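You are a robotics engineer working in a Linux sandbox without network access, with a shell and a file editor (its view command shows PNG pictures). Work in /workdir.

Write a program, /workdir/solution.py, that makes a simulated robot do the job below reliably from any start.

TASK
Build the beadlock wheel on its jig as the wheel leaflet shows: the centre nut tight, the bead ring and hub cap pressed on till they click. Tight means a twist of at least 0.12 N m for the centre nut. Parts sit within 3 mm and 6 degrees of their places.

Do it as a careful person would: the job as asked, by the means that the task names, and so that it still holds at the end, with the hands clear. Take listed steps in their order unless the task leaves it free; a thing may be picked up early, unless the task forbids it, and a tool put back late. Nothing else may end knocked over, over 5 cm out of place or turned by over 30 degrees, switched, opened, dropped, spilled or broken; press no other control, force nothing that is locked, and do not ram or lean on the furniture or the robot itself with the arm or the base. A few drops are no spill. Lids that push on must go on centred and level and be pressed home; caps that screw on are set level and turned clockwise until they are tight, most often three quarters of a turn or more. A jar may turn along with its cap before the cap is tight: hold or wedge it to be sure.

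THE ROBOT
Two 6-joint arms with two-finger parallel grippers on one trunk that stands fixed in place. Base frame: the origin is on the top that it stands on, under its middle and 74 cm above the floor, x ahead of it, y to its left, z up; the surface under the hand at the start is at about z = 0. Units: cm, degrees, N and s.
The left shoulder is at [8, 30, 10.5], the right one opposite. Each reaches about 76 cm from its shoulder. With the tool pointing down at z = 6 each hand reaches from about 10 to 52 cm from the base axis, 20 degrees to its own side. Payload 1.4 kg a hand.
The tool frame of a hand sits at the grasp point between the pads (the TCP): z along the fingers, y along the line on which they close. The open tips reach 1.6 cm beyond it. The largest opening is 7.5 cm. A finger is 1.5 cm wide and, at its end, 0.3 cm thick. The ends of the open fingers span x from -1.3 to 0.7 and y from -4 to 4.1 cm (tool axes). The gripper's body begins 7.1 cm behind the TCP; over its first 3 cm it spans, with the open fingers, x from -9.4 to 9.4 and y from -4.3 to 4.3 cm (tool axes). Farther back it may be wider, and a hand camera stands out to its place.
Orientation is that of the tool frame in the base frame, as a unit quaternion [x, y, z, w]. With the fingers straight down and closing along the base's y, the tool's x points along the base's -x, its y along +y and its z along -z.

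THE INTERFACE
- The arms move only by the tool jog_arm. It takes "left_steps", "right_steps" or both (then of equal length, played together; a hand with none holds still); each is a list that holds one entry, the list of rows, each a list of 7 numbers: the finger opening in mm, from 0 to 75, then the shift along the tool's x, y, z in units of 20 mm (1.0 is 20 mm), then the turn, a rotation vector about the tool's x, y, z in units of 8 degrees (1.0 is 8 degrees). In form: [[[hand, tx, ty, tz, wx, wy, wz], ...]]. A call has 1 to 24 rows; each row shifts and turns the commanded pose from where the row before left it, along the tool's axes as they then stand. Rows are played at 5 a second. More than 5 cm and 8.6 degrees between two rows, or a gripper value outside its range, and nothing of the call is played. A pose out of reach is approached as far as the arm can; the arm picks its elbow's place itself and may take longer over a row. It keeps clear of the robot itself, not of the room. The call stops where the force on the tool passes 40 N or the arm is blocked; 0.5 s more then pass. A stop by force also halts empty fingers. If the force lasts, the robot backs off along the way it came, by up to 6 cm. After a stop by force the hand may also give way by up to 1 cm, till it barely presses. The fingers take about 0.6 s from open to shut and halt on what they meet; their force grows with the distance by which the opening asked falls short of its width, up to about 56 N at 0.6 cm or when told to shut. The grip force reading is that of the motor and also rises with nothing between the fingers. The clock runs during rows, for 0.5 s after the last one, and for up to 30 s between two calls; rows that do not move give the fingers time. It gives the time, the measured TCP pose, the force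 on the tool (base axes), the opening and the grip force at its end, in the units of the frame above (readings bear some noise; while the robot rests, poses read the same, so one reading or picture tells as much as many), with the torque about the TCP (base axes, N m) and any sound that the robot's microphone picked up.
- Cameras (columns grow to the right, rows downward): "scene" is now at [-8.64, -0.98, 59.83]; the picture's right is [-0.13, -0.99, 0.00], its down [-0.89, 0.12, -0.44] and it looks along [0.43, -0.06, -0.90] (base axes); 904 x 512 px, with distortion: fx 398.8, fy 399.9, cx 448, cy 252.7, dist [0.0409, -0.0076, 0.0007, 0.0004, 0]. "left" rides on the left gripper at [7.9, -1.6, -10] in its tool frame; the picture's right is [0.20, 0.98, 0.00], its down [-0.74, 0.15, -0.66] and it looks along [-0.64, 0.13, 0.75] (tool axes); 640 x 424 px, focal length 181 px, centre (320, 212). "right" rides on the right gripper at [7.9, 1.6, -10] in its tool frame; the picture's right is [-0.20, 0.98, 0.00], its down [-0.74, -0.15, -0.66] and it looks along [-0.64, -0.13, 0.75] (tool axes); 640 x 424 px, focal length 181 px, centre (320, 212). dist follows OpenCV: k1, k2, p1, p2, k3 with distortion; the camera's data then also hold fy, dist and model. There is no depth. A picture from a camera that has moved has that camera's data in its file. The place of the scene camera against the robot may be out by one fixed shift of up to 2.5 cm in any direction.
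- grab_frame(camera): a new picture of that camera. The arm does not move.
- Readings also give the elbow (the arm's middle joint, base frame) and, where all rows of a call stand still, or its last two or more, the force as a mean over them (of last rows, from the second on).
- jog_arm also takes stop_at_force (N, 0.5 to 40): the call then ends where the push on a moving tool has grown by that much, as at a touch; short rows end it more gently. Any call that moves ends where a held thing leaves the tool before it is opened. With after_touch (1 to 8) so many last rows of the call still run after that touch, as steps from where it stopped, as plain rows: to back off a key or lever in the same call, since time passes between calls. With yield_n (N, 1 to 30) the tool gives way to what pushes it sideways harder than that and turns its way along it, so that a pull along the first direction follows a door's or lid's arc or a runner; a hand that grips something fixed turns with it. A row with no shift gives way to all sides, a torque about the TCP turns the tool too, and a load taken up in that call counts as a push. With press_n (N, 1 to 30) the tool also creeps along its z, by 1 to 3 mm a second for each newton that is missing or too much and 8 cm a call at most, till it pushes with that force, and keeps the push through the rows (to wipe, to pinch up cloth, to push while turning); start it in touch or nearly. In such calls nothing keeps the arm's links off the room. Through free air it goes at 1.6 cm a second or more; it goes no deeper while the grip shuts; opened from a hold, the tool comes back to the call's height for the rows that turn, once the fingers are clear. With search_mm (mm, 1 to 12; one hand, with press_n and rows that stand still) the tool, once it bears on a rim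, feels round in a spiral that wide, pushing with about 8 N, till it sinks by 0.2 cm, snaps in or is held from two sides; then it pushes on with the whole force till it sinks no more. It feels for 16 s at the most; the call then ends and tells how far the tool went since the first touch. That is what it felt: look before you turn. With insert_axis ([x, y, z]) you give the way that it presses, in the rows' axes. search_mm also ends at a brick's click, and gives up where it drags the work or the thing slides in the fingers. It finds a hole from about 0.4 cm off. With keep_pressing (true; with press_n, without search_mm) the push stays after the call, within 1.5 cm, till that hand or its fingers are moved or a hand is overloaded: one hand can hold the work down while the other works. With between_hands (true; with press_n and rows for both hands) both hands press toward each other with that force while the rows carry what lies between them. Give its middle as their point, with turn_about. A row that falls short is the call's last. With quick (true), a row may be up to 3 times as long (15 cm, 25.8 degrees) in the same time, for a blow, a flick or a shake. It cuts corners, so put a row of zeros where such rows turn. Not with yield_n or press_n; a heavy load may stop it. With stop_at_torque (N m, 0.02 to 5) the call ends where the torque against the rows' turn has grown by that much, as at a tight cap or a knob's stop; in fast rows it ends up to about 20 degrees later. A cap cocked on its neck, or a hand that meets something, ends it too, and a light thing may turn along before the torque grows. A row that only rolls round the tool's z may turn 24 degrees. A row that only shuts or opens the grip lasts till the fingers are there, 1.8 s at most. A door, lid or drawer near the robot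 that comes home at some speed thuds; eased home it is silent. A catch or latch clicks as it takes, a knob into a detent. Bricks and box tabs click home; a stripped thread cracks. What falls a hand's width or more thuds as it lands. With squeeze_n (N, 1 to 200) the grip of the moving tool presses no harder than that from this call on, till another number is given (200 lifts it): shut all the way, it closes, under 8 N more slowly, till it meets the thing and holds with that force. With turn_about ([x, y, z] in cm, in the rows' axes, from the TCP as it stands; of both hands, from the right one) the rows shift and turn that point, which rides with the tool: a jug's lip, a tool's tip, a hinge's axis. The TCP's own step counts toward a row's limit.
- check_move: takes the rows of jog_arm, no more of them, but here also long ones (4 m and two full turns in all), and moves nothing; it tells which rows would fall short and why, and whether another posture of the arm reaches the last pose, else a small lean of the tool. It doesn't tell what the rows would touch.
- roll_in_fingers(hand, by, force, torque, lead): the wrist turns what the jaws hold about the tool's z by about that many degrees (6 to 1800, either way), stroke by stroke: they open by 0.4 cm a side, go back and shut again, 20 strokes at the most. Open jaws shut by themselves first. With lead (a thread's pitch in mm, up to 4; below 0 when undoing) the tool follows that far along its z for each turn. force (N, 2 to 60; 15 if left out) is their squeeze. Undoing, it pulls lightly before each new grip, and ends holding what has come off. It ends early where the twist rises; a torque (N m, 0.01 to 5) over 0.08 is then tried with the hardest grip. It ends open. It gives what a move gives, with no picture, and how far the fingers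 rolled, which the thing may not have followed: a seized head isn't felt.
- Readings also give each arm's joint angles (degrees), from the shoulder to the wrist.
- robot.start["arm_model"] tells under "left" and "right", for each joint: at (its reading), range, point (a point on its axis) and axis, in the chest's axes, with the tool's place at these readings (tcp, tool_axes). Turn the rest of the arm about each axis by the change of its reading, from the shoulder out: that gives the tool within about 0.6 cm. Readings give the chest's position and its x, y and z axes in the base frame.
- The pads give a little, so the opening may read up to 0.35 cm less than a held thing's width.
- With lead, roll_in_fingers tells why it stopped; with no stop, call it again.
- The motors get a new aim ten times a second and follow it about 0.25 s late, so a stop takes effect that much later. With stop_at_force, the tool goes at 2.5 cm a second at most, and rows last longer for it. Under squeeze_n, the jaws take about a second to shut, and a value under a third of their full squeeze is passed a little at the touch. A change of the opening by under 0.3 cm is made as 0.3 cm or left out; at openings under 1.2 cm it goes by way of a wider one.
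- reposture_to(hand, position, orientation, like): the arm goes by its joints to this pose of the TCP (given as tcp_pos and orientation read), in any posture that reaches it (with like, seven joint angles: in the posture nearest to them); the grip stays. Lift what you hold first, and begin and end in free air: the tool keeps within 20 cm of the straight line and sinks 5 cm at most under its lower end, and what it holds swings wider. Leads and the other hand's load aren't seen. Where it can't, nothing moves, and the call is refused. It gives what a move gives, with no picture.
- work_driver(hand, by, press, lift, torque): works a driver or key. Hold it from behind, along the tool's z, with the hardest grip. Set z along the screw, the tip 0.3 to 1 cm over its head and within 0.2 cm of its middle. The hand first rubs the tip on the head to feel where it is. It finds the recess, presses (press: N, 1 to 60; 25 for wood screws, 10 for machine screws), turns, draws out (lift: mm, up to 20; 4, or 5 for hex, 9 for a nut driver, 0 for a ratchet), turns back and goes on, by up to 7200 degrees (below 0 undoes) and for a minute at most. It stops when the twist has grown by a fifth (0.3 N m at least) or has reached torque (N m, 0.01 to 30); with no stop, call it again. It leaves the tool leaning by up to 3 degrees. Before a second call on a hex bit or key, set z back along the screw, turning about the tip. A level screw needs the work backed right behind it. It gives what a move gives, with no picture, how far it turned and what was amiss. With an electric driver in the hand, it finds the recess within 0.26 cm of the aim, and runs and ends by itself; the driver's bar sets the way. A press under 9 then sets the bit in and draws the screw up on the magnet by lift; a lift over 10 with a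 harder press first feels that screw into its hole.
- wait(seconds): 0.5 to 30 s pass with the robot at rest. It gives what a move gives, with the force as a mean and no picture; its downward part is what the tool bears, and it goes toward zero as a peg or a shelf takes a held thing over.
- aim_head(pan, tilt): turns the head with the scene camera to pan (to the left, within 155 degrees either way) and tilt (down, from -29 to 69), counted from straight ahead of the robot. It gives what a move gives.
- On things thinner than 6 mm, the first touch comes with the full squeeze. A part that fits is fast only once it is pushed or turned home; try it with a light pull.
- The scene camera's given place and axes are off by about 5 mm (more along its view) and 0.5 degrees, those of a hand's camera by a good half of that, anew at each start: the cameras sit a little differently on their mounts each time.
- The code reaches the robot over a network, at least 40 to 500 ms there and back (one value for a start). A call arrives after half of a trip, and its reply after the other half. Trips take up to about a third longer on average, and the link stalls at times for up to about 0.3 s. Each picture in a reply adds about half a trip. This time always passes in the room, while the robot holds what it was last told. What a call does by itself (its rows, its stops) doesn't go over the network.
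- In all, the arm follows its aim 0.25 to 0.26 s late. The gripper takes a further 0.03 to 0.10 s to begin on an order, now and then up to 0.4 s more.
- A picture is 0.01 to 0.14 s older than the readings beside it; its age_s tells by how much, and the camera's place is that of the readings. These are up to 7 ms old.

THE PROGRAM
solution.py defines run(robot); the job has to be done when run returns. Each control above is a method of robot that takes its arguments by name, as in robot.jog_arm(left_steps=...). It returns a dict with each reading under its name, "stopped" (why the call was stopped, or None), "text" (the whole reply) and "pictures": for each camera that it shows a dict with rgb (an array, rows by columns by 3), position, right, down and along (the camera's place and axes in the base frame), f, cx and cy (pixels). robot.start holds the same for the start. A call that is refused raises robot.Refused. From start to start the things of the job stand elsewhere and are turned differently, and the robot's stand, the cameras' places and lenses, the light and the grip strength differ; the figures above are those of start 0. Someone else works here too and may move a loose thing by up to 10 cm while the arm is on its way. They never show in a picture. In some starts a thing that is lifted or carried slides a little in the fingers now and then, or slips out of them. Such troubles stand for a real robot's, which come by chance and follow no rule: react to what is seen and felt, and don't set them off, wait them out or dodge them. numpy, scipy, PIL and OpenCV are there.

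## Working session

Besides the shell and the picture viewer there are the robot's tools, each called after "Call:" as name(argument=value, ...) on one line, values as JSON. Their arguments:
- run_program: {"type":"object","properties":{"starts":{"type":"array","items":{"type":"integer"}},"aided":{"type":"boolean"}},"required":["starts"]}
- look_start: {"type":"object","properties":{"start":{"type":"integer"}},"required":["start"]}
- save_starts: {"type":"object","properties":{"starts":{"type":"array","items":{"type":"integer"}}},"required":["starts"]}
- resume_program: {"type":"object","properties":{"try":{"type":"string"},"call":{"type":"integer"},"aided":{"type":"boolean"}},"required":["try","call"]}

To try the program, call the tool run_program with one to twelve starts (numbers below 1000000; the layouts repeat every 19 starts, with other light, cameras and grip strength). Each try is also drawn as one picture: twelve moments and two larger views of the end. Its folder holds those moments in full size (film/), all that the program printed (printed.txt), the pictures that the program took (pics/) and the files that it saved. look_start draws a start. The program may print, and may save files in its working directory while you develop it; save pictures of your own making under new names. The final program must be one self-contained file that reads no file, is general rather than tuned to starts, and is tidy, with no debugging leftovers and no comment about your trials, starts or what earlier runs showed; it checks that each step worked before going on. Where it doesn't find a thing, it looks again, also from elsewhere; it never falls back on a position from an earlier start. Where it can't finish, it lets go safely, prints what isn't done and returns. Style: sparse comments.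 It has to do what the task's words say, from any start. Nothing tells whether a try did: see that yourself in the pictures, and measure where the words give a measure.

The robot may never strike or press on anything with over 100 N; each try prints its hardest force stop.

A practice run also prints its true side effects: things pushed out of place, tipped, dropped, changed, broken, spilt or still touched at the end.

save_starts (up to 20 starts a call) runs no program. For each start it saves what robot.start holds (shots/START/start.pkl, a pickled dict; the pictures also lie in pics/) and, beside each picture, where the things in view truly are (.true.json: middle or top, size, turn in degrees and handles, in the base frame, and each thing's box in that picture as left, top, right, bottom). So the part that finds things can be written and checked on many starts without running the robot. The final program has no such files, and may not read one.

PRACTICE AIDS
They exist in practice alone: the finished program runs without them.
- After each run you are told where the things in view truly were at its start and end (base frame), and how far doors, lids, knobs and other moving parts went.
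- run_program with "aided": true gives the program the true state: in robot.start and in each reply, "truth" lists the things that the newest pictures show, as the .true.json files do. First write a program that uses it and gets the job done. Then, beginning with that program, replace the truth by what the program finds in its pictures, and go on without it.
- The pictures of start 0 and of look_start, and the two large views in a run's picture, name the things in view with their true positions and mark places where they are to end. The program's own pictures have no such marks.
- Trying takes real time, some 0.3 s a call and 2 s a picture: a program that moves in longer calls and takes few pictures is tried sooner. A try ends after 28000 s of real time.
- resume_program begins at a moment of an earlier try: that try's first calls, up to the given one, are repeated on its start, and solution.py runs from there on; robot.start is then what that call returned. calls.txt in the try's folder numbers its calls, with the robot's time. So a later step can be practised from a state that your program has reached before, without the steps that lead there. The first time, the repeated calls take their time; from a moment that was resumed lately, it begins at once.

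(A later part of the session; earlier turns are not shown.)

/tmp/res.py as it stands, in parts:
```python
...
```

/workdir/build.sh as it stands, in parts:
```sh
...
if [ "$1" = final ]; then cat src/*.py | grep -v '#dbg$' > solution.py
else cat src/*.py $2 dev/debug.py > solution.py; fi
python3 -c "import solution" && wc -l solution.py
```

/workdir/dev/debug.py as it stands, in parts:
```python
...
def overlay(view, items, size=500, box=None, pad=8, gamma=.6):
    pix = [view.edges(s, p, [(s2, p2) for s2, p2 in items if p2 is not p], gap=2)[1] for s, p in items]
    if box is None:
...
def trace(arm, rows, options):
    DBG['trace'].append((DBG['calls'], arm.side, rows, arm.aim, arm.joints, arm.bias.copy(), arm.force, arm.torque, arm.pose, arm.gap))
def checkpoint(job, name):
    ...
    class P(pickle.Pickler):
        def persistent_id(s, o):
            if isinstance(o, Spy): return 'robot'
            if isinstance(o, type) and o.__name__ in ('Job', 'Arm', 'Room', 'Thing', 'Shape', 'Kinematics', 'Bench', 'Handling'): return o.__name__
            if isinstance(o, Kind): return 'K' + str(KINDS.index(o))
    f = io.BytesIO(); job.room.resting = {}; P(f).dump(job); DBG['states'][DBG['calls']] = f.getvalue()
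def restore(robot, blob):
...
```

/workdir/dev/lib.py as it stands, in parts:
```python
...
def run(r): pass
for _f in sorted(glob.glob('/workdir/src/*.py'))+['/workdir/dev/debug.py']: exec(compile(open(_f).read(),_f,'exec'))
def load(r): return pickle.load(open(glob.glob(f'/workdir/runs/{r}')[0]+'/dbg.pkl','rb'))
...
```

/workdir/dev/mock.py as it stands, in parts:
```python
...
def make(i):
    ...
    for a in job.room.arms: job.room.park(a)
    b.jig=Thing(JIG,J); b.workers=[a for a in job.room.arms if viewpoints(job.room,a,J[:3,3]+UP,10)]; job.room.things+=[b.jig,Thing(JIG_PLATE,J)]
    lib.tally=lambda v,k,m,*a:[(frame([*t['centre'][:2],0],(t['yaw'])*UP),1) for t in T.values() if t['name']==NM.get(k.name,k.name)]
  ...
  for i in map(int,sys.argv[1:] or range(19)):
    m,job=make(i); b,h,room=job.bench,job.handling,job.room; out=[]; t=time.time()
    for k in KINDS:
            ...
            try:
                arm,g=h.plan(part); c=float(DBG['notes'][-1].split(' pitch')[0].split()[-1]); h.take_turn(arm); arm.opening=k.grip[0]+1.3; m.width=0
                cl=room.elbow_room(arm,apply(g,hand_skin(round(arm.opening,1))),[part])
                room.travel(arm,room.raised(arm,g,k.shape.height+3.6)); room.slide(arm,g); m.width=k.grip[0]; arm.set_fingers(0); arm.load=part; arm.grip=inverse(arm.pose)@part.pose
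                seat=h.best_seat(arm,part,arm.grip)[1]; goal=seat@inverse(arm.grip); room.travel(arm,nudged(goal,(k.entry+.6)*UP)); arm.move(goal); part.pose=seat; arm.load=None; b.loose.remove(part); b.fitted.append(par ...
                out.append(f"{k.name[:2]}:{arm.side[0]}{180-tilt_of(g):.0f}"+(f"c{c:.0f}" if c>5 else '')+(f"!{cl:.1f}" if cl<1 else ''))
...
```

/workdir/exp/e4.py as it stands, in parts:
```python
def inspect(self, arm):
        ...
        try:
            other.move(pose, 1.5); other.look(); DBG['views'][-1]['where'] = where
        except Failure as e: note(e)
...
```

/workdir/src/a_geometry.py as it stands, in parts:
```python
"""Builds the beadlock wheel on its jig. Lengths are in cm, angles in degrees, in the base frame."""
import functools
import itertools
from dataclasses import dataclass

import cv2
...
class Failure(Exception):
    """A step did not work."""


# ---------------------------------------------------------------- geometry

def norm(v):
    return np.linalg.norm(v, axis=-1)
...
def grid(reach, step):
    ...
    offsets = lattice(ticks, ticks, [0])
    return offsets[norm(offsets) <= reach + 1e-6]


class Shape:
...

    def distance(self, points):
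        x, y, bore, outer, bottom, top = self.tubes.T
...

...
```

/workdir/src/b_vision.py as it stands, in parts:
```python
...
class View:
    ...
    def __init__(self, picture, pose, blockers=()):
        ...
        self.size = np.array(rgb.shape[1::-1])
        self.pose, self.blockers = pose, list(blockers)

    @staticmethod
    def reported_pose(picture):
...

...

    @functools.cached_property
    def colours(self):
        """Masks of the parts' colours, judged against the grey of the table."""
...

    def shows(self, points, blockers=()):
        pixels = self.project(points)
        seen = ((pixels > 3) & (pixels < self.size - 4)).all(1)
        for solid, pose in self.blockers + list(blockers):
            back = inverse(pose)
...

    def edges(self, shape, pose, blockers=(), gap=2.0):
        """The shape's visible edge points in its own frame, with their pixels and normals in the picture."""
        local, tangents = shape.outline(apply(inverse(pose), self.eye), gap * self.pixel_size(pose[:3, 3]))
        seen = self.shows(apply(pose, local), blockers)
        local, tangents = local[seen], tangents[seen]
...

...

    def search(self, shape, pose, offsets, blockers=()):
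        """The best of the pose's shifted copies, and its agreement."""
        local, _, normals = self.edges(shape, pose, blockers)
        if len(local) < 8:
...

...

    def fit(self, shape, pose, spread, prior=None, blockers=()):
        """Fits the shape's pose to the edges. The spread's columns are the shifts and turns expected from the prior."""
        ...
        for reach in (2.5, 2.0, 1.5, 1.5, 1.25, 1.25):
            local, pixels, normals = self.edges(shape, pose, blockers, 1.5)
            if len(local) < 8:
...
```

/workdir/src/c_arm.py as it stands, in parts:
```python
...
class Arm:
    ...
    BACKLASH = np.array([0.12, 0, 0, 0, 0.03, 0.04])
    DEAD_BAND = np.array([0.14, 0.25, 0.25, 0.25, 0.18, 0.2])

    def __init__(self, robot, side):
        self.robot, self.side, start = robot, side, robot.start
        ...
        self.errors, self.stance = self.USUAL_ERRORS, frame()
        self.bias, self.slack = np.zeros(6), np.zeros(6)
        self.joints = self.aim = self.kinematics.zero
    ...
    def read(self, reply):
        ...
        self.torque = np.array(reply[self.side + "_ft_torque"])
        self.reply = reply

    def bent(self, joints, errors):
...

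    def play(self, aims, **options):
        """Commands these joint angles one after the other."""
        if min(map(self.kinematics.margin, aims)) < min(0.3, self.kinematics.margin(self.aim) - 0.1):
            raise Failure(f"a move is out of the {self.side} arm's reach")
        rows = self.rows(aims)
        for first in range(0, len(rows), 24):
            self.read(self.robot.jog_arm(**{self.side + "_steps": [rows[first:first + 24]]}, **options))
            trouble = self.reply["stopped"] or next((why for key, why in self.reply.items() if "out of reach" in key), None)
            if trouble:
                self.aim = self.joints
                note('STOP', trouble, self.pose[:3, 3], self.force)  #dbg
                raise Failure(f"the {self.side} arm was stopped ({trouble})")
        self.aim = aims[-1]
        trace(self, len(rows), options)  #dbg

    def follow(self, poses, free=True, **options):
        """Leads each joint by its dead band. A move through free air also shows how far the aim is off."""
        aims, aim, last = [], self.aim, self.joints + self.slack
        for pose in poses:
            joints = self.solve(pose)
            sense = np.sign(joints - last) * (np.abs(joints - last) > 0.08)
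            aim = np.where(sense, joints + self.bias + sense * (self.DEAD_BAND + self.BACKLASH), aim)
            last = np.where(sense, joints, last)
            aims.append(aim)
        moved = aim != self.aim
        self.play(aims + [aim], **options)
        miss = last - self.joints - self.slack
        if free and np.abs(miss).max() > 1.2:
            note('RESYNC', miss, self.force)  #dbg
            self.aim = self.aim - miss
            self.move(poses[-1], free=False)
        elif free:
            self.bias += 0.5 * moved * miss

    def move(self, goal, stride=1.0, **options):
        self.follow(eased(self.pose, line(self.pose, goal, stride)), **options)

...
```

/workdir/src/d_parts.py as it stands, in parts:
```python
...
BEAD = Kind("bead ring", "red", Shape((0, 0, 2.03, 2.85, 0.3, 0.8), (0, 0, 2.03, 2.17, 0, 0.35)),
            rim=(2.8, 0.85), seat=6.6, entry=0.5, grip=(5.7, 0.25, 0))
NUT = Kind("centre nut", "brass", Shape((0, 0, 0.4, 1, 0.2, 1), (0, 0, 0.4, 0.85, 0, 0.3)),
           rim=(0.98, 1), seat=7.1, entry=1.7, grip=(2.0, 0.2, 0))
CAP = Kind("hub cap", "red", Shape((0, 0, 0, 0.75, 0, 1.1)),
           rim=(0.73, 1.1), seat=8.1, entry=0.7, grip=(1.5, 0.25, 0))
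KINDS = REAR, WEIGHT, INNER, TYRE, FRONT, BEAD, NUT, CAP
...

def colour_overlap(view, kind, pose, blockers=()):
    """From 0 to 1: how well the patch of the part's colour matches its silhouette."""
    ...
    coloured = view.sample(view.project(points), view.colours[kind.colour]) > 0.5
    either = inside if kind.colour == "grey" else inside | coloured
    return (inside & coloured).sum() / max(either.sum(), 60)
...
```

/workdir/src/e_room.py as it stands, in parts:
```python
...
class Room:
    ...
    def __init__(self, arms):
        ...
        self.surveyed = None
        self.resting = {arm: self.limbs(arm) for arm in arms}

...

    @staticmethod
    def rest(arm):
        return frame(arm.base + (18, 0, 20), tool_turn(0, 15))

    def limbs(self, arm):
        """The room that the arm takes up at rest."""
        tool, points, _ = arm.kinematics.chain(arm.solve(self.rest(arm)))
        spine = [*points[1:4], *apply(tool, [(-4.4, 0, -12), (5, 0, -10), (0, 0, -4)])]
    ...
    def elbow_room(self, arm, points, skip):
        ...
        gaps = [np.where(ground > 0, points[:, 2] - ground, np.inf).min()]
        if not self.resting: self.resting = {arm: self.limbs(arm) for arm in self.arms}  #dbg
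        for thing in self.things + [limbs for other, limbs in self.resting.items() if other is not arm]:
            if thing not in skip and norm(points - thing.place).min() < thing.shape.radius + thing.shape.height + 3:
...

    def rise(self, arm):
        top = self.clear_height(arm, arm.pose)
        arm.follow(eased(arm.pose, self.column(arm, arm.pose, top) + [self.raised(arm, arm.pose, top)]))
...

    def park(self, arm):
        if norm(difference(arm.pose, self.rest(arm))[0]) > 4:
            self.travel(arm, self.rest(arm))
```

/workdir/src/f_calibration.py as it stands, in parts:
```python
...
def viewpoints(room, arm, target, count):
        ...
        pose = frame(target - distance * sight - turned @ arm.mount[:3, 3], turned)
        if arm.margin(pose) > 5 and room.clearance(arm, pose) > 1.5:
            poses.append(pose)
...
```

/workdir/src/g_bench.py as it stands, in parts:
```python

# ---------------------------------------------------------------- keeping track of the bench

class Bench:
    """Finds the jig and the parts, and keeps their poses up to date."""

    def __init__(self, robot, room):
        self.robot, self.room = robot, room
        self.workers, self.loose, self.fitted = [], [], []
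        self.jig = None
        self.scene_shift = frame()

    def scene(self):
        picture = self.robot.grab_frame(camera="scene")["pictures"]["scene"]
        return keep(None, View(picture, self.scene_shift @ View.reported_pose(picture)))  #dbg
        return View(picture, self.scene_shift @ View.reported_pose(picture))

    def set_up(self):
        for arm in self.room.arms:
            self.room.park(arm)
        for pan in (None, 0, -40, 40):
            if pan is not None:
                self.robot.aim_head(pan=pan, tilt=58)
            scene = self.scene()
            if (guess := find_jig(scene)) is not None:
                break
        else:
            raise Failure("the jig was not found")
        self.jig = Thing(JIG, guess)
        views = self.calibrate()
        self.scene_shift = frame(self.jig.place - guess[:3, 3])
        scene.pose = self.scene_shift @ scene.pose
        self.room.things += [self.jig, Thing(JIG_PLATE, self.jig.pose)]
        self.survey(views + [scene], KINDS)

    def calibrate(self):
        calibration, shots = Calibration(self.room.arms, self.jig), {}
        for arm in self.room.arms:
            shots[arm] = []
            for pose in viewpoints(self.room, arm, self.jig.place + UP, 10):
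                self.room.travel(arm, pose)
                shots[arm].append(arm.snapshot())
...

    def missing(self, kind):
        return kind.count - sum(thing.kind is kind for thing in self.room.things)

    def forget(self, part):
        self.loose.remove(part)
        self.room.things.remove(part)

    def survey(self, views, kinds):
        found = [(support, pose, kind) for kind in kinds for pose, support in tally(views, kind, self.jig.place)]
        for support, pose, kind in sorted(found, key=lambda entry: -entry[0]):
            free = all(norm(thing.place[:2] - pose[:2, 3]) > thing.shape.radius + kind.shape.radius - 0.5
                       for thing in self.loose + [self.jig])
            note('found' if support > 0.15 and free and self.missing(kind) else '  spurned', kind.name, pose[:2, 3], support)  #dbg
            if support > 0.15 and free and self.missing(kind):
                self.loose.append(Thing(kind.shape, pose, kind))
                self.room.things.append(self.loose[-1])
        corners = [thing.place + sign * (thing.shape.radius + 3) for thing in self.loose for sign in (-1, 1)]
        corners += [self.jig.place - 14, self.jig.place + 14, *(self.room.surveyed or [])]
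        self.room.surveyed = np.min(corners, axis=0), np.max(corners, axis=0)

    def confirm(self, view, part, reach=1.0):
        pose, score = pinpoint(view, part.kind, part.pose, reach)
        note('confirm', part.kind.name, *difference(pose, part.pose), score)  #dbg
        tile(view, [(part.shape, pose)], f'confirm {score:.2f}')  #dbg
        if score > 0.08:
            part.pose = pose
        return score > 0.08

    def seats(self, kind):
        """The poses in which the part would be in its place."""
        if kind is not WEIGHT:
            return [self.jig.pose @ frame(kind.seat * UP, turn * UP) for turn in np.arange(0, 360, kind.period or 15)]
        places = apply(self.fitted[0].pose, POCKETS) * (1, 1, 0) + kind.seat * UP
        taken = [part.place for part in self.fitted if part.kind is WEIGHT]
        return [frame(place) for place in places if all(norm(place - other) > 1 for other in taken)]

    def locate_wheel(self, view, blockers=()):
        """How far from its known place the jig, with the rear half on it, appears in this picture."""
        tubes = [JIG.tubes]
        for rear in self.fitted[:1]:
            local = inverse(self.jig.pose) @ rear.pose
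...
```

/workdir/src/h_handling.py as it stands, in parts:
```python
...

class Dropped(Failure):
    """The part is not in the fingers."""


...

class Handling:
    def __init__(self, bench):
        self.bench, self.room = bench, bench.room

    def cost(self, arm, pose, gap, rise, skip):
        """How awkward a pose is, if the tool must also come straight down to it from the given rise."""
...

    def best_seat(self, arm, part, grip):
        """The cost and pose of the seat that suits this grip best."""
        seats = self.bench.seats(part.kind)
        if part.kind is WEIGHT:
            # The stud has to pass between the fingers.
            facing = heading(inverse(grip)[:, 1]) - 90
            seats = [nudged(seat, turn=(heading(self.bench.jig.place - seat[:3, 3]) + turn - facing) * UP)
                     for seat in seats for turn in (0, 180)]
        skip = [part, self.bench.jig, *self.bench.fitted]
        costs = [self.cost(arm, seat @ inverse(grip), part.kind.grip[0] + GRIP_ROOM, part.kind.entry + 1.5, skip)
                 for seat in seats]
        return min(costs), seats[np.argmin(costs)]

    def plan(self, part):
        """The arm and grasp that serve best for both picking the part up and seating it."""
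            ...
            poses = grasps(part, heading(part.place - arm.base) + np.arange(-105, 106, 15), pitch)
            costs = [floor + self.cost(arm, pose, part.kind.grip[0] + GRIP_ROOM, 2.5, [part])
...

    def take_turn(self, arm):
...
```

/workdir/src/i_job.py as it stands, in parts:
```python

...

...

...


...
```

```bash
cd /workdir
cp -r src /tmp/src_old; python3 - <<'P'
import sys,re; sys.path.insert(0,'dev')
from ed import sub
# geometry
sub('src/a_geometry.py','import functools\n','import copy\nimport functools\n')
sub('src/a_geometry.py','''    def distance(self, points):''','''    def shifted(self, shift):
        x, y, z = shift
        return Shape(*self.tubes + (x, y, 0, 0, z, z))

    def distance(self, points):''')
# vision: blockers live in the view
s=open('src/b_vision.py').read()
s=s.replace('''        self.pose, self.blockers = pose, list(blockers)
''','''        self.pose, self.blockers = pose, list(blockers)
        self.colours = self.colour_masks()
''').replace('''    @functools.cached_property
    def colours(self):''','''    def behind(self, things):
        """The same view, with these things blocking its sight as well."""
        view = copy.copy(self)
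        view.blockers = self.blockers + [(thing.shape, thing.pose) for thing in things]
        return view

    def colour_masks(self):''')
s=s.replace('def shows(self, points, blockers=())','def shows(self, points)').replace('self.blockers + list(blockers):','self.blockers:')
s=s.replace('pose, blockers=(), gap','pose, gap').replace('local), blockers)','local))').replace('offsets, blockers=())','offsets)').replace('self.edges(shape, pose, blockers)','self.edges(shape, pose)').replace('prior=None, blockers=())','prior=None)').replace('pose, blockers, 1.5)','pose, 1.5)')
open('src/b_vision.py','w').write(s)
s=open('src/d_parts.py').read()
s=s.replace(', blockers=())',')').replace(', blockers)',')')
s=s.replace('''    either = inside if kind.colour == "grey" else inside | coloured''','''    either = inside if kind.colour in ("grey", "black") else inside | coloured''')
s=s.replace('seat=7.1, entry=1.7, grip=(2.0, 0.2, 0)','seat=7.8, entry=1.0, grip=(2.0, 0.25, 0)').replace('seat=6.6, entry=0.5, grip=(5.7, 0.25, 0)','seat=6.62, entry=0.3, grip=(5.7, 0.3, 0)').replace('seat=8.1, entry=0.7','seat=8.25, entry=0.55')
open('src/d_parts.py','w').write(s)
# arm
sub('src/c_arm.py','''    DEAD_BAND = np.array([0.14, 0.25, 0.25, 0.25, 0.18, 0.2])
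''','''    DEAD_BAND = np.array([0.14, 0.25, 0.25, 0.25, 0.18, 0.2])
    STIFFNESS = np.radians([80, 80, 80, 10, 10, 10])
''')
sub('src/c_arm.py','self.bias, self.slack = np.zeros(6), np.zeros(6)','self.slack, self.sounds = np.zeros(6), []')
sub('src/c_arm.py','''        self.reply = reply
''','''        self.sounds += re.findall("[a-z]+", str(reply.get("heard") or ""))
        self.reply = reply  #dbg
''')
sub('src/a_geometry.py','import itertools\n','import itertools\nimport re\n')
s=open('src/c_arm.py').read()
a=s.index('    def play(self'); b=s.index('    def move(self')
s=s[:a]+'''    def play(self, aims, **options):
        """Commands these joint angles one after the other."""
        if min(map(self.kinematics.margin, aims)) < min(0.3, self.kinematics.margin(self.aim) - 0.1):
            raise Failure(f"a move is out of the {self.side} arm's reach")
        rows = self.rows(aims)
        for first in range(0, len(rows), 24):
            reply = self.robot.jog_arm(**{self.side + "_steps": [rows[first:first + 24]]}, **options)
            self.read(reply)
            trouble = reply["stopped"] or next((key for key in reply if "out of reach" in key), None)
            if trouble:
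                self.aim = self.joints
                note('STOP', trouble, self.pose[:3, 3], self.force, self.torque, self.gap)  #dbg
                raise Stopped(trouble)
        self.aim = aims[-1]
        trace(self, len(rows), options)  #dbg

    def follow(self, poses, free=True, **options):
        """Leads each joint by its dead band. A move through free air also shows how far the command has drifted."""
        aims, aim, last = [], self.aim, self.joints + self.slack
        for pose in poses:
            joints = self.solve(pose)
            sense = np.sign(joints - last) * (np.abs(joints - last) > 0.08)
            aim = np.where(sense, joints + sense * (self.DEAD_BAND + self.BACKLASH), aim)
            last = np.where(sense, joints, last)
            aims.append(aim)
        moved = aim != self.aim
        self.play(aims + [aim], **options)
        drift = self.joints + self.slack - last
        if free and np.abs(drift).max() > 1.2 and norm(self.force) < 4:
            note('RESYNC', drift, self.force)  #dbg
            self.aim = self.aim + drift
            self.move(poses[-1], free=False)
        elif free:
            self.aim = self.aim + 0.5 * moved * np.clip(drift, -0.8, 0.8)

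'''+s[b:]+'''
    def press(self, pose, force):
        """Pushes straight down with the fingertips, which rest on something at about this pose."""
        joints = self.solve(pose)
        tool, points, axes = self.kinematics.chain(joints)
        torques = np.cross(axes, apply(tool, FINGERTIP * UP) - points) @ -UP * force / 100
        aim = joints + torques / self.STIFFNESS
        self.play([*np.linspace(self.aim, aim, 4)[1:], aim])
'''
open('src/c_arm.py','w').write(s)
sub('src/a_geometry.py','''    """A step did not work."""
''','''    """A step did not work."""


class Stopped(Failure):
    """The robot ended a move early."""
''')
sub('dev/debug.py','arm.bias.copy(), ','0, ')
sub('dev/debug.py',"pix = [view.edges(s, p, [(s2, p2) for s2, p2 in items if p2 is not p], gap=2)[1] for s, p in items]","pix = [view.edges(s, p, gap=2)[1] for s, p in items]")
sub('dev/debug.py',"'Bench', 'Handling')","'Bench', 'Handling', 'Fastening', 'Wheel')")
# room
s=open('src/e_room.py').read()
s=s.replace('''        if not self.resting: self.resting = {arm: self.limbs(arm) for arm in self.arms}  #dbg
''','').replace('{arm: self.limbs(arm) for arm in arms}','{arm: self.limbs(arm, arm.solve(self.rest(arm))) for arm in arms}')
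s=s.replace('''    def limbs(self, arm):
        """The room that the arm takes up at rest."""
        tool, points, _ = arm.kinematics.chain(arm.solve(self.rest(arm)))''','''    @staticmethod
    def limbs(arm, joints):
        """The room that the arm takes up."""
        tool, points, _ = arm.kinematics.chain(joints)''')
s=s.replace('''    def rise(self, arm):
        top = self.clear_height(arm, arm.pose)''','''    def rise(self, arm, least=0):
        top = max(self.clear_height(arm, arm.pose), least)''')
s+='''
    def make_way(self, arm):
        for other in self.arms:
            if other is not arm:
                self.park(other)
'''
open('src/e_room.py','w').write(s)
sub('dev/debug.py','job.room.resting = {}; ','')
P
git -C /workdir status >/dev/null 2>&1 || (git init -q . && printf 'runs\nshots\nv\npics\nstart0\n__pycache__\n' > .gitignore)
python3 - <<'P'
s=open('/workdir/src/g_bench.py').read()
cal=s[s.index('    def calibrate(self)'):s.index('    def missing(self')]
open('/workdir/src/g_bench.py','w').write('''

# ---------------------------------------------------------------- keeping track of the bench

class Wheel(Thing):
    """What has been built so far. Its frame is the jig's, turned along with the rear half."""

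    def __init__(self, jig):
        super().__init__(JIG, jig.pose)
        self.fitted = []
        self.landmarks = JIG

    def count(self, kind):
        return sum(other is kind for other, _ in self.fitted)

    def seats(self, kind):
        """The poses, in the wheel's frame, in which the part would be in its place."""
        if kind is not WEIGHT:
            return [frame(kind.seat * UP, turn * UP) for turn in np.arange(0, 360, kind.period or 15)]
        taken = [place for other, place in self.fitted if other is WEIGHT]
        return [frame(place) for place in POCKETS + kind.seat * UP if all(norm(place - other) > 1 for other in taken)]

    def add(self, kind, seat):
        self.fitted.append((kind, seat[:3, 3]))
        self.reshape()

    def reshape(self):
        tubes = [(kind, tube) for kind, place in self.fitted for tube in kind.shape.shifted(place).tubes]
        covered = (FRONT.seat + 0.5) * self.count(FRONT)
        self.shape = Shape(*JIG.tubes, *(tube for _, tube in tubes))
        self.landmarks = Shape(*[tube for kind, tube in tubes if kind is not TYRE and tube[5] > covered] or JIG.tubes)

    def locate(self, view):
        """The wheel's pose as it appears in this picture."""
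        if self.count(TYRE):
            view = view.behind([Thing(TYRE.shape.shifted(TYRE.seat * UP), self.pose)])
        pockets_show = self.count(REAR) and not self.count(INNER)
        pose, score = view.fit(self.landmarks, self.pose, [0.08, 0.08, 0.03, 0, 0, 3 * pockets_show])
        tile(view, [(self.landmarks, pose)] + view.blockers[1:2], f'wheel {score:.2f}')  #dbg
        note('  wheel', (pose[:3, 3] - self.place) * 10, heading(pose[:, 0]), score)  #dbg
        self.pose = frame(self.place, pose[:3, :3])
        return pose


class Bench:
    """Finds the jig and the loose parts, and keeps their poses up to date."""

    def __init__(self, robot, room):
        self.robot, self.room = robot, room
        self.workers = []
        self.jig = self.wheel = None
        self.scene_shift = frame()

    @property
    def loose(self):
        return [thing for thing in self.room.things if thing.kind]

    def scene(self):
        picture = self.robot.grab_frame(camera="scene")["pictures"]["scene"]
        view = View(picture, self.scene_shift @ View.reported_pose(picture))
        keep(None, view)  #dbg
        return view.behind(self.room.limbs(arm, arm.joints) for arm in self.room.arms if not self.room.parked(arm))

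    def set_up(self):
        self.room.make_way(None)
        for pan in (None, 0, -40, 40):
            if pan is not None:
                self.robot.aim_head(pan=pan, tilt=58)
            scene = self.scene()
            if (guess := find_jig(scene)) is not None:
                break
        else:
            raise Failure("the jig was not found")
        self.jig = Thing(JIG_PLATE, guess)
        views = self.calibrate()
        self.scene_shift = frame(self.jig.place - guess[:3, 3])
        scene.pose = self.scene_shift @ scene.pose
        self.wheel = Wheel(self.jig)
        self.room.things += [self.jig, self.wheel]
        self.survey(views + [scene], KINDS)

'''+cal+'''    def missing(self, kind):
        return kind.count - self.wheel.count(kind) - sum(part.kind is kind for part in self.loose)

    def others(self, part):
        return [thing for thing in self.loose + [self.wheel] if thing is not part]

    def is_free(self, pose, kind, but=None):
        return all(norm(thing.place[:2] - pose[:2, 3]) > thing.shape.radius + kind.shape.radius - 0.5
                   for thing in self.loose if thing is not but) and norm(pose[:2, 3] - self.jig.place[:2]) > 4

    def survey(self, views, kinds):
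        found = [(support, pose, kind) for kind in kinds for pose, support in tally(views, kind, self.jig.place)]
        for support, pose, kind in sorted(found, key=lambda entry: -entry[0]):
            if support > 0.15: note('found' if self.is_free(pose, kind) and self.missing(kind) else '  spurned', kind.name, pose[:2, 3], support)  #dbg
            if support > 0.15 and self.missing(kind) and self.is_free(pose, kind):
                self.room.things.append(Thing(kind.shape, pose, kind))
        corners = [thing.place + sign * (thing.shape.radius + 3) for thing in self.loose for sign in (-1, 1)]
        corners += [self.jig.place - 14, self.jig.place + 14, *(self.room.surveyed or [])]
        self.room.surveyed = np.min(corners, axis=0), np.max(corners, axis=0)

    def track(self, view, part):
        """Tells whether the picture shows the part, where it was or where someone has moved it to."""
        view, kind = view.behind(self.others(part)), part.kind
        pose, score = pinpoint(view, kind, part.pose, 0.8)
        first = score  #dbg
        for other, likely in sightings(view, kind, self.jig.place) if score < 0.25 else []:
            if likely > max(0.25, score + 0.1) and norm(other[:3, 3] - part.place) < 14 and self.is_free(other, kind, part):
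                pose, score = pinpoint(view, kind, other, 0.3)
        if first < 0.2 or norm(difference(pose, part.pose)[0]) > 0.8 or norm(view.eye - part.place) < 21: note('  track', kind.name, *difference(pose, part.pose), first, score, round(norm(view.eye - part.place)))  #dbg
        if first < 0.2 or norm(view.eye - part.place) < 21: tile(view, [(part.shape, pose)], f'track {score:.2f}')  #dbg
        if score > 0.14:
            part.pose = pose
        return score > 0.14

    def review(self, view, but=None):
        for part in self.loose:
            in_sight = view.behind(self.others(part)).shows(apply(part.pose, part.shape.skin)).mean() > 0.8
            if part is not but and in_sight and view.pixel_size(part.place) < 0.2:
                self.track(view, part)

    def look_around(self, spot):
        """Pictures of a spot from several sides."""
        views = []
        for arm in sorted(self.workers, key=lambda arm: abs(norm(spot - arm.base) - 32)):
            if not views:
                for pose in viewpoints(self.room, arm, spot, 4):
                    self.room.make_way(arm)
                    self.room.travel(arm, pose)
                    views.append(arm.look())
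        return views

    def search(self, kind, spot):
        views = self.look_around(spot * (1, 1, 0))
        self.room.make_way(None)
        self.survey(views + [self.scene()], [kind])
        if self.missing(kind):
            raise Failure(f"the {kind.name} was not found")

    def find(self, kind):
        if not any(part.kind is kind for part in self.loose):
            self.search(kind, self.jig.place)
        return next(part for part in self.loose if part.kind is kind)
''')
s=open('/workdir/src/h_handling.py').read()
head=s[:s.index('    def best_seat')].replace('''class Dropped(Failure):
    """The part is not in the fingers."""
''','''class Lost(Failure):
    """The part is not where it should be."""
''').replace('''        self.bench, self.room = bench, bench.room
''','''        self.bench, self.room, self.wheel = bench, bench.room, bench.wheel
''')
plan=s[s.index('    def plan(self'):s.index('    def take_turn')].replace('GRIP_ROOM, 2.5, [part])','GRIP_ROOM, look_rise(part.kind), [part])')
open('/workdir/src/h_handling.py','w').write(head.replace('''class Handling:''','''def look_rise(kind):
    """How far above its grasp the hand stops to look at a part."""
    return 1.5 + min(kind.shape.height - kind.grip[1], 2)


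class Handling:''')+'''    def best_seat(self, arm, part, grip):
        """The cost and pose of the seat that suits this grip best."""
        kind, seats = part.kind, self.wheel.seats(part.kind)
        if kind is WEIGHT:
            # The stud has to pass between the fingers.
            facing = heading(inverse(grip)[:, 1]) - 90
            seats = [nudged(seat, turn=(heading(seat[:, 3]) + turn - facing) * UP) for seat in seats for turn in (0, 180)]
        costs = [self.cost(arm, self.wheel.pose @ seat @ inverse(grip), kind.grip[0] + GRIP_ROOM, kind.entry + 1.5,
                           [part, self.wheel]) for seat in seats]
        return min(costs), seats[np.argmin(costs)]

'''+plan+'''    def approach(self, part):
        """Brings a hand over the part, till a picture from there bears out the plan."""
        arm, grasp = self.plan(part)
        for _ in range(4):
            self.room.make_way(arm)
            arm.opening, expected = 7.5, part.place
            self.room.travel(arm, nudged(grasp, look_rise(part.kind) * UP))
            view = arm.look()
            self.bench.review(view, but=part)
            if not self.bench.track(view, part):
                break
            looker, (arm, grasp) = arm, self.plan(part)
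            if arm is looker and norm(part.place - expected) < 1.5:
                return arm, grasp
        raise Lost(f"the {part.kind.name} is not where it was")

    def pick(self, part):
        kind = part.kind
        arm, grasp = self.approach(part)
        arm.opening = min(kind.grip[0] + GRIP_ROOM, 7.5)
        above = nudged(grasp, look_rise(kind) * UP)
        if norm(difference(above, arm.pose)[1]) > 5:
            self.room.travel(arm, above)
        else:
            arm.move(above, 0.5)
        self.room.slide(arm, grasp)
        arm.settle(grasp, 0.1, 0.2)
        arm.grip = inverse(arm.pose) @ part.pose
        arm.grip[1, 3] = np.sign(arm.grip[1, 3]) * kind.grip[2]
        arm.set_fingers(0, squeeze_n=25)
        note('gripped', arm.gap, arm.reply[arm.side + '_grip_force'], arm.grip[:3, 3])  #dbg
        if abs(arm.gap - kind.grip[0]) > 0.4:
            raise Lost(f"the fingers missed the {kind.name}")
        arm.load = part
        return arm

    @staticmethod
    def check_hold(arm):
        if arm.gap < arm.load.kind.grip[0] - 0.8:
            raise Lost(f"the {arm.load.kind.name} slipped out of the fingers")

    def measure_grip(self, arm, view):
        """Fits the held part in the picture: it may have slid along the pads or pivoted between them."""
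        self.check_hold(arm)
        view, kind, tool = view.behind([self.wheel]), arm.load.kind, arm.pose
        expected = tool @ arm.grip
        lever = expected[:3, 3] - apply(tool, PAD)
        spread = [np.r_[size * axis, 0, 0, 0] for size, axis in zip((0.15, 0.03, 0.08), tool[:3, :3].T)]
        spread += [size * np.r_[np.radians(np.cross(axis, lever)), axis]
                   for size, axis in zip((0.5, 2, 2 * (kind in (REAR, TYRE))), tool[:3, :3].T)]
        pose, score = view.fit(kind.shape, expected, np.transpose(spread))
        note('  grip', *(np.array(difference(inverse(tool) @ pose, arm.grip)) * [[10], [1]]), score, likeness(view, kind, pose), arm.gap)  #dbg
        tile(view, [(kind.shape, pose)], f'grip {score:.2f}')  #dbg
        DBG['views'][-1].update(held=KINDS.index(kind), wheel=(self.wheel.shape.tubes, self.wheel.pose))  #dbg
        arm.grip = inverse(tool) @ pose
        return Thing(kind.shape, pose)

    def line_up(self, arm, seat):
        """Holds the part just over its seat, by sight. Returns the tool's pose for the part seated."""
        for _ in range(3):
            view = arm.look()
            held = self.measure_grip(arm, view)
            goal = self.wheel.locate(view.behind([held])) @ seat @ inverse(arm.grip)
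            shift, turn = difference(goal, arm.pose)
            arm.settle(nudged(goal, (arm.load.kind.entry + 0.5) * UP), sway=0.2)
            if norm(shift[:2]) < 0.3 and norm(turn) < 3:
                break
        return goal

    def work_in(self, arm, goal):
        """Lowers the part on the arm's own give, and circles where it catches."""
        radius = 0
        while radius < 0.55:
            height = arm.pose[2, 3] - goal[2, 3]
            push = nudged(goal, max(height - (0.6 if radius else 1.2), -0.4) * UP)
            circle = [nudged(push, radius * spoke) for spoke in compass(12)] + [push] if radius else []
            arm.follow(line(nudged(goal, height * UP), push, 0.25) + circle + [push], free=False)
            left = arm.pose[2, 3] - goal[2, 3]
            note('  work', radius, height, '->', difference(arm.pose, goal)[0] * 10, arm.force, arm.gap)  #dbg
            self.check_hold(arm)
            if left < max(0.2, min(0.45, arm.load.kind.entry / 2)) and push[2, 3] < goal[2, 3] - 0.2:
                return True
            radius = radius + 0.17 if left > push[2, 3] - goal[2, 3] + 0.3 else 0
        return False

    def seat(self, arm):
        """Carries the held part to the wheel and sets it in its place."""
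        part, kind = arm.load, arm.load.kind
        _, seat = self.best_seat(arm, part, arm.grip)

        def hover():
            return nudged(self.wheel.pose @ seat @ inverse(arm.grip), (kind.entry + 0.6) * UP)

        self.room.travel(arm, self.room.raised(arm, hover(), self.room.clear_height(arm, hover(), 0.6)))
        if arm.pose[2, 3] > hover()[2, 3] + 1:
            self.measure_grip(arm, arm.look())
        self.room.slide(arm, hover())
        for _ in range(3):
            if self.work_in(arm, self.line_up(arm, seat)):
                return seat
            arm.move(nudged(arm.pose, (hover()[2, 3] - arm.pose[2, 3]) * UP), free=False)
        raise Failure(f"the {kind.name} would not go into its place")

    def let_go(self, arm):
        arm.set_fingers(arm.gap + (0.6 if arm.load.kind is WEIGHT else 0.9))
        arm.load = None
        self.room.rise(arm)
        arm.set_fingers(7.5)

    def put_back(self, arm):
        goal = arm.load.pose @ inverse(arm.grip)
        self.room.travel(arm, nudged(goal, 0.8 * UP))
        arm.move(nudged(goal, -0.2 * UP), 0.3, free=False)
        self.let_go(arm)

    def check_seated(self, arm, kind, seat):
        view = arm.look()
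        expected = self.wheel.locate(view) @ seat
        view = view.behind([self.wheel])
        view.blockers[-1] = Shape(*self.wheel.shape.tubes[:-len(kind.shape.tubes)]), self.wheel.pose
        pose, score = view.fit(kind.shape, expected, [0.1, 0.1, 0.05, 1, 1, 0])
        note('seated', kind.name, *(np.array(difference(pose, expected)) * [[10], [1]]), score, likeness(view, kind, pose))  #dbg
        tile(view, [(kind.shape, pose)], 'seated')  #dbg

    def fit(self, part):
        arm = self.pick(part)
        seat = self.seat(arm)
        self.room.things.remove(part)
        self.wheel.add(part.kind, seat)
        self.let_go(arm)
        self.check_seated(arm, part.kind, seat)
        return arm
''')
open('/workdir/src/i_fastening.py','w').write('''

# ---------------------------------------------------------------- pressing and tightening

NUT_TRAVEL, THREAD_PITCH = 0.7, 0.125
NUT_TORQUE = 0.24
PEG_PLAY = 8


class Fastening:
    def __init__(self, bench):
        self.bench, self.room, self.wheel = bench, bench.room, bench.wheel

    def over_stud(self, arm, centre, height, turn=0, pitch=0):
        """The tool's pose with the fingertips at this height on the wheel's axis."""
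        turned = tool_turn(heading(centre - arm.base) + turn, pitch)
        return frame(centre * (1, 1, 0) + height * UP - turned @ (-0.05, 0, FINGERTIP), turned)

    def reach_over(self, height, opening, turn=0):
        """Brings the handier arm over the stud. Returns it, and where it sees the wheel."""
        def handiness(arm):
            margin = arm.margin(self.over_stud(arm, self.wheel.place, height + 1))
            return min(margin, 6) + (not self.room.parked(arm))

        arm = max(self.bench.workers, key=handiness)
        self.room.make_way(arm)
        arm.opening = 7.5
        pose = self.over_stud(arm, self.wheel.place, height, turn)
        self.room.travel(arm, self.room.raised(arm, pose, pose[2, 3] + 1))
        centre = self.wheel.locate(arm.look())[:3, 3]
        arm.set_fingers(opening)
        return arm, centre

    def press_home(self, kind):
        top = kind.seat + kind.shape.height
        for turn in (0, 70, -70):
            arm, centre = self.reach_over(top, 4.6 if kind is BEAD else 0, turn)
            pose = self.over_stud(arm, centre, top, turn)
            arm.settle(nudged(pose, 0.4 * UP), 0.1, 0.2)
            arm.move(pose, 0.25, free=False)
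            heard = len(arm.sounds)
            for force in range(6, 35, 4):
                arm.press(pose, force)
                note('  press', force, *(np.array(difference(arm.pose, pose)) * [[10], [1]]), arm.force)  #dbg
                if clicked := "snap" in arm.sounds[heard:]:
                    break
            arm.press(pose, 0)
            self.room.rise(arm)
            if clicked:
                return
        raise Failure(f"the {kind.name} did not click")

    def tighten(self):
        arm, centre = self.reach_over(NUT.seat + 0.3, 3.0)
        turned = 0

        def pose(turn):
            sunk = min(turned / 360 * THREAD_PITCH, NUT_TRAVEL)
            return self.over_stud(arm, centre, NUT.seat + 0.3 - 0.72 * sunk, turn)

        def angle():
            return wrap(heading(arm.pose[:, 1]) - heading(pose(0)[:, 1]))

        def swing(to, **options):
            steps = np.linspace(angle(), to, int(abs(to - angle()) / 6.2) + 2)[1:]
            arm.follow([pose(turn) for turn in steps], **options)

        span = [turn for turn in range(-115, 116, 5) if arm.margin(nudged(pose(turn), 0.8 * UP)) > 4]
        for _ in range(20):
            swing(span[-1])
            arm.settle(pose(span[-1]), 0.12, 0.15)
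            arm.set_fingers(0, squeeze_n=28)
            try:
                swing(span[0], free=False, stop_at_torque=0.12)
                snug = False
            except Stopped:
                snug = True
            turned += span[-1] - angle()
            note('  stroke', turned, difference(arm.pose, pose(angle()))[0] * 10, arm.force, arm.torque, arm.gap)  #dbg
            arm.set_fingers(3.0)
            if snug:
                break
        swing(40)
        arm.settle(pose(40), 0.08, 0.15)
        arm.look()  #dbg
        arm.set_fingers(0, squeeze_n=45)
        for turn in range(37, -60, -3):
            arm.follow([pose(turn)], free=False)
            note('  twist', turn, angle(), difference(arm.pose, pose(angle()))[0] * 10, arm.force, arm.torque, arm.gap)  #dbg
            if arm.torque[2] > NUT_TORQUE:
                break
        arm.look()  #dbg
        swing(angle() + PEG_PLAY, free=False)
        arm.set_fingers(3.0)
        self.room.rise(arm)
        self.wheel.fitted[-1] = NUT, (NUT.seat - NUT_TRAVEL) * UP
        self.wheel.reshape()
        arm.set_fingers(7.5); self.wheel.locate(arm.look())  #dbg
''')
import os; os.remove('/workdir/src/i_job.py')
open('/workdir/src/j_job.py','w').write('''

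# ---------------------------------------------------------------- the job

class Job:
    def __init__(self, robot):
        self.room = Room([Arm(robot, side) for side in ("left", "right")])
        self.bench = Bench(robot, self.room)

    def free_hands(self):
        """Puts down what is still held. Returns where a part was lost, if one was."""
        spot = None
        for arm in self.room.arms:
            if arm.load is not None:
                arm.set_fingers(0)
                if abs(arm.gap - arm.load.kind.grip[0]) < 0.5:
                    Handling(self.bench).put_back(arm)
                else:
                    arm.load, spot = None, arm.pose[:3, 3]
            if not self.room.parked(arm):
                arm.set_fingers(arm.gap + 1)
                self.room.rise(arm, Room.CLUTTER + 4)
                arm.set_fingers(7.5)
        return spot

    def fit(self, kind):
        for _ in range(5):
            part = self.bench.find(kind)
            try:
                return Handling(self.bench).fit(part)
            except Failure as trouble:
                print(f"Trying again: {trouble}")
                note('TROUBLE', trouble)  #dbg
                spot = self.free_hands()
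                if spot is not None or isinstance(trouble, Lost):
                    self.room.things.remove(part)
                    self.lost = kind, part.place if spot is None else spot; checkpoint(self, 'lost')  #dbg
                    self.bench.search(kind, part.place if spot is None else spot)
        raise Failure(f"the {kind.name} could not be fitted")

    def build(self):
        if self.bench.jig is None:  #dbg
            self.bench.set_up()  #dbg
        for kind in KINDS:
            while self.bench.wheel.count(kind) < kind.count:
                checkpoint(self, kind.name)  #dbg
                self.fit(kind)
                if kind is NUT:
                    Fastening(self.bench).tighten()
                elif kind in (BEAD, CAP):
                    Fastening(self.bench).press_home(kind)
        checkpoint(self, 'end')  #dbg
        self.room.make_way(None)
        self.bench.scene()  #dbg


def run(robot):
    if 'RESUME' in globals(): DBG['calls'] = RESUME_AT; return restore(robot, RESUME).build()  #dbg
    Job(robot).build()
''')
import sys; sys.path.insert(0,'/workdir/dev')
from ed import sub
sub('src/e_room.py','''    def park(self, arm):
        if norm(difference(arm.pose, self.rest(arm))[0]) > 4:
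''','''    def parked(self, arm):
        return norm(difference(arm.pose, self.rest(arm))[0]) < 4

    def park(self, arm):
        if not self.parked(arm):
''')
sub('src/f_calibration.py','room.clearance(arm, pose) > 1.5:','room.clearance(arm, pose) > 1.5 and apply(pose, hand_skin(7.5))[:, 2].min() > Room.CLUTTER + 1.5:')
s=open('/workdir/dev/mock.py').read()
s=s.replace("b.jig=Thing(JIG,J);","b.jig=Thing(JIG_PLATE,J); b.wheel=Wheel(b.jig);").replace("[b.jig,Thing(JIG_PLATE,J)]","[b.jig,b.wheel]").replace("job.handling","Handling(job.bench)").replace("h.take_turn(arm)","room.make_way(arm)")
s=s.replace("goal=seat@inverse","goal=b.wheel.pose@seat@inverse").replace("part.pose=seat; arm.load=None; b.loose.remove(part); b.fitted.append(part);","arm.load=None; room.things.remove(part); b.wheel.add(k,seat);").replace("room.raised(arm,g,k.shape.height+3.6)","nudged(g,look_rise(k)*UP)")
open('/workdir/dev/mock.py','w').write(s)
P
./build.sh dev && cd dev && python3 mock.py
```

```text
1565 solution.py
0 lr re:l0 br:r0 br:r8 br:l0 br:r0 in:l0 ty:l0 fr:l8 be:l16 ce:l0 hu:r8 912 4
1 r re:r0 br:r0 br:r0 br:r0 br:r0 in:r0 ty:r0 fr:r0 be:r0 ce:r0 hu:r0 738 3
2 lr re:r0 br:l0 br:r0 br:l0 br:l0 in:l0 ty:l0 fr:l8 be:l8 ce:l8 hu:r8 843 4
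3 lr re:l8 br:l8 br:r0 br:r8 br:l16 in:l0 ty:l0 fr:l0 be:l0 ce:l8 hu:r8 844 4
4 lr re:r0 br:r0 br:r0 br:l0 br:l0 in:l0 ty:l0 fr:r0 be:l0 ce:r0 hu:r0 826 4
5 lr re:l0 br:r0 br:l0 br:l0 br:r0 inner ring: the right arm's way is blocked ty:l0 fr:l0 be:r0 ce:r0 hu:l0 834 4
6 lr re:l0 br:r0 br:r0 br:l8 br:r0 in:l0 ty:l0 fr:r8 be:r0 ce:r0 hub cap: the left arm's way is blocked 881 5
7 lr re:l0 br:l0 br:r0 br:r8 br:l0 in:l0 ty:l0 fr:l16 be:r8 ce:r8 hu:r8 846 4
8 lr re:l0 br:l16 br:l0 br:r0 br:r8 in:l0 ty:l0 fr:l0 be:r8 ce:l0 hu:l0 879 4
9 lr re:r0 br:r0 br:r8 br:l8 br:r0 in:l0 ty:l0 fr:r8 be:l0 ce:r8 hu:r8 958 4
10 lr re:r0 brass weight: the right arm has no way there br:r0 br:r0 br:r0 in:l0 ty:l0 fr:l8 be:r0 ce:r0 hu:r8 805 4
11 lr re:r0 br:r0 br:r0 br:r0 br:r0 in:r0 ty:r0 fr:r0 be:r0 ce:r0 hu:r0 739 4
12 lr re:r0 br:r0 br:r0 br:r0 br:r0 in:l8 ty:l8 fr:r0 be:r0 ce:r0 hu:r0 838 4
13 lr re:l0 br:l0 br:l0 br:r0 br:r0 in:l0 ty:l0 fr:r0 be:r0 ce:r0 hu:r0 823 4
14 lr re:l0 br:r0 br:r8 br:r8 br:r0 in:r0 ty:l0 fr:l0 be:r8 ce:l8 hu:r8 931 4
15 lr re:l0 br:l0 br:r0 br:l0 br:r8 in:r0 ty:l0 fr:l0 be:r8 ce:l0 hu:l8 903 4
16 lr re:l0 br:r0 br:r0 br:r8 br:l0 in:l0c17!-0.3 ty:l0 fr:l0 be:l0 ce:r8 hu:l0 870 4
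17 lr re:r16 br:r0 br:r0 br:l0 br:l0 in:l0 ty:l0 fr:r8 be:l0 ce:l0 hu:l0 858 4
18 lr re:r8 br:r8 br:r0 br:r0 br:r0 in:l0 ty:l0 fr:l0 be:l0 ce:r24 hu:r8 900 4bash: git: command not found
```

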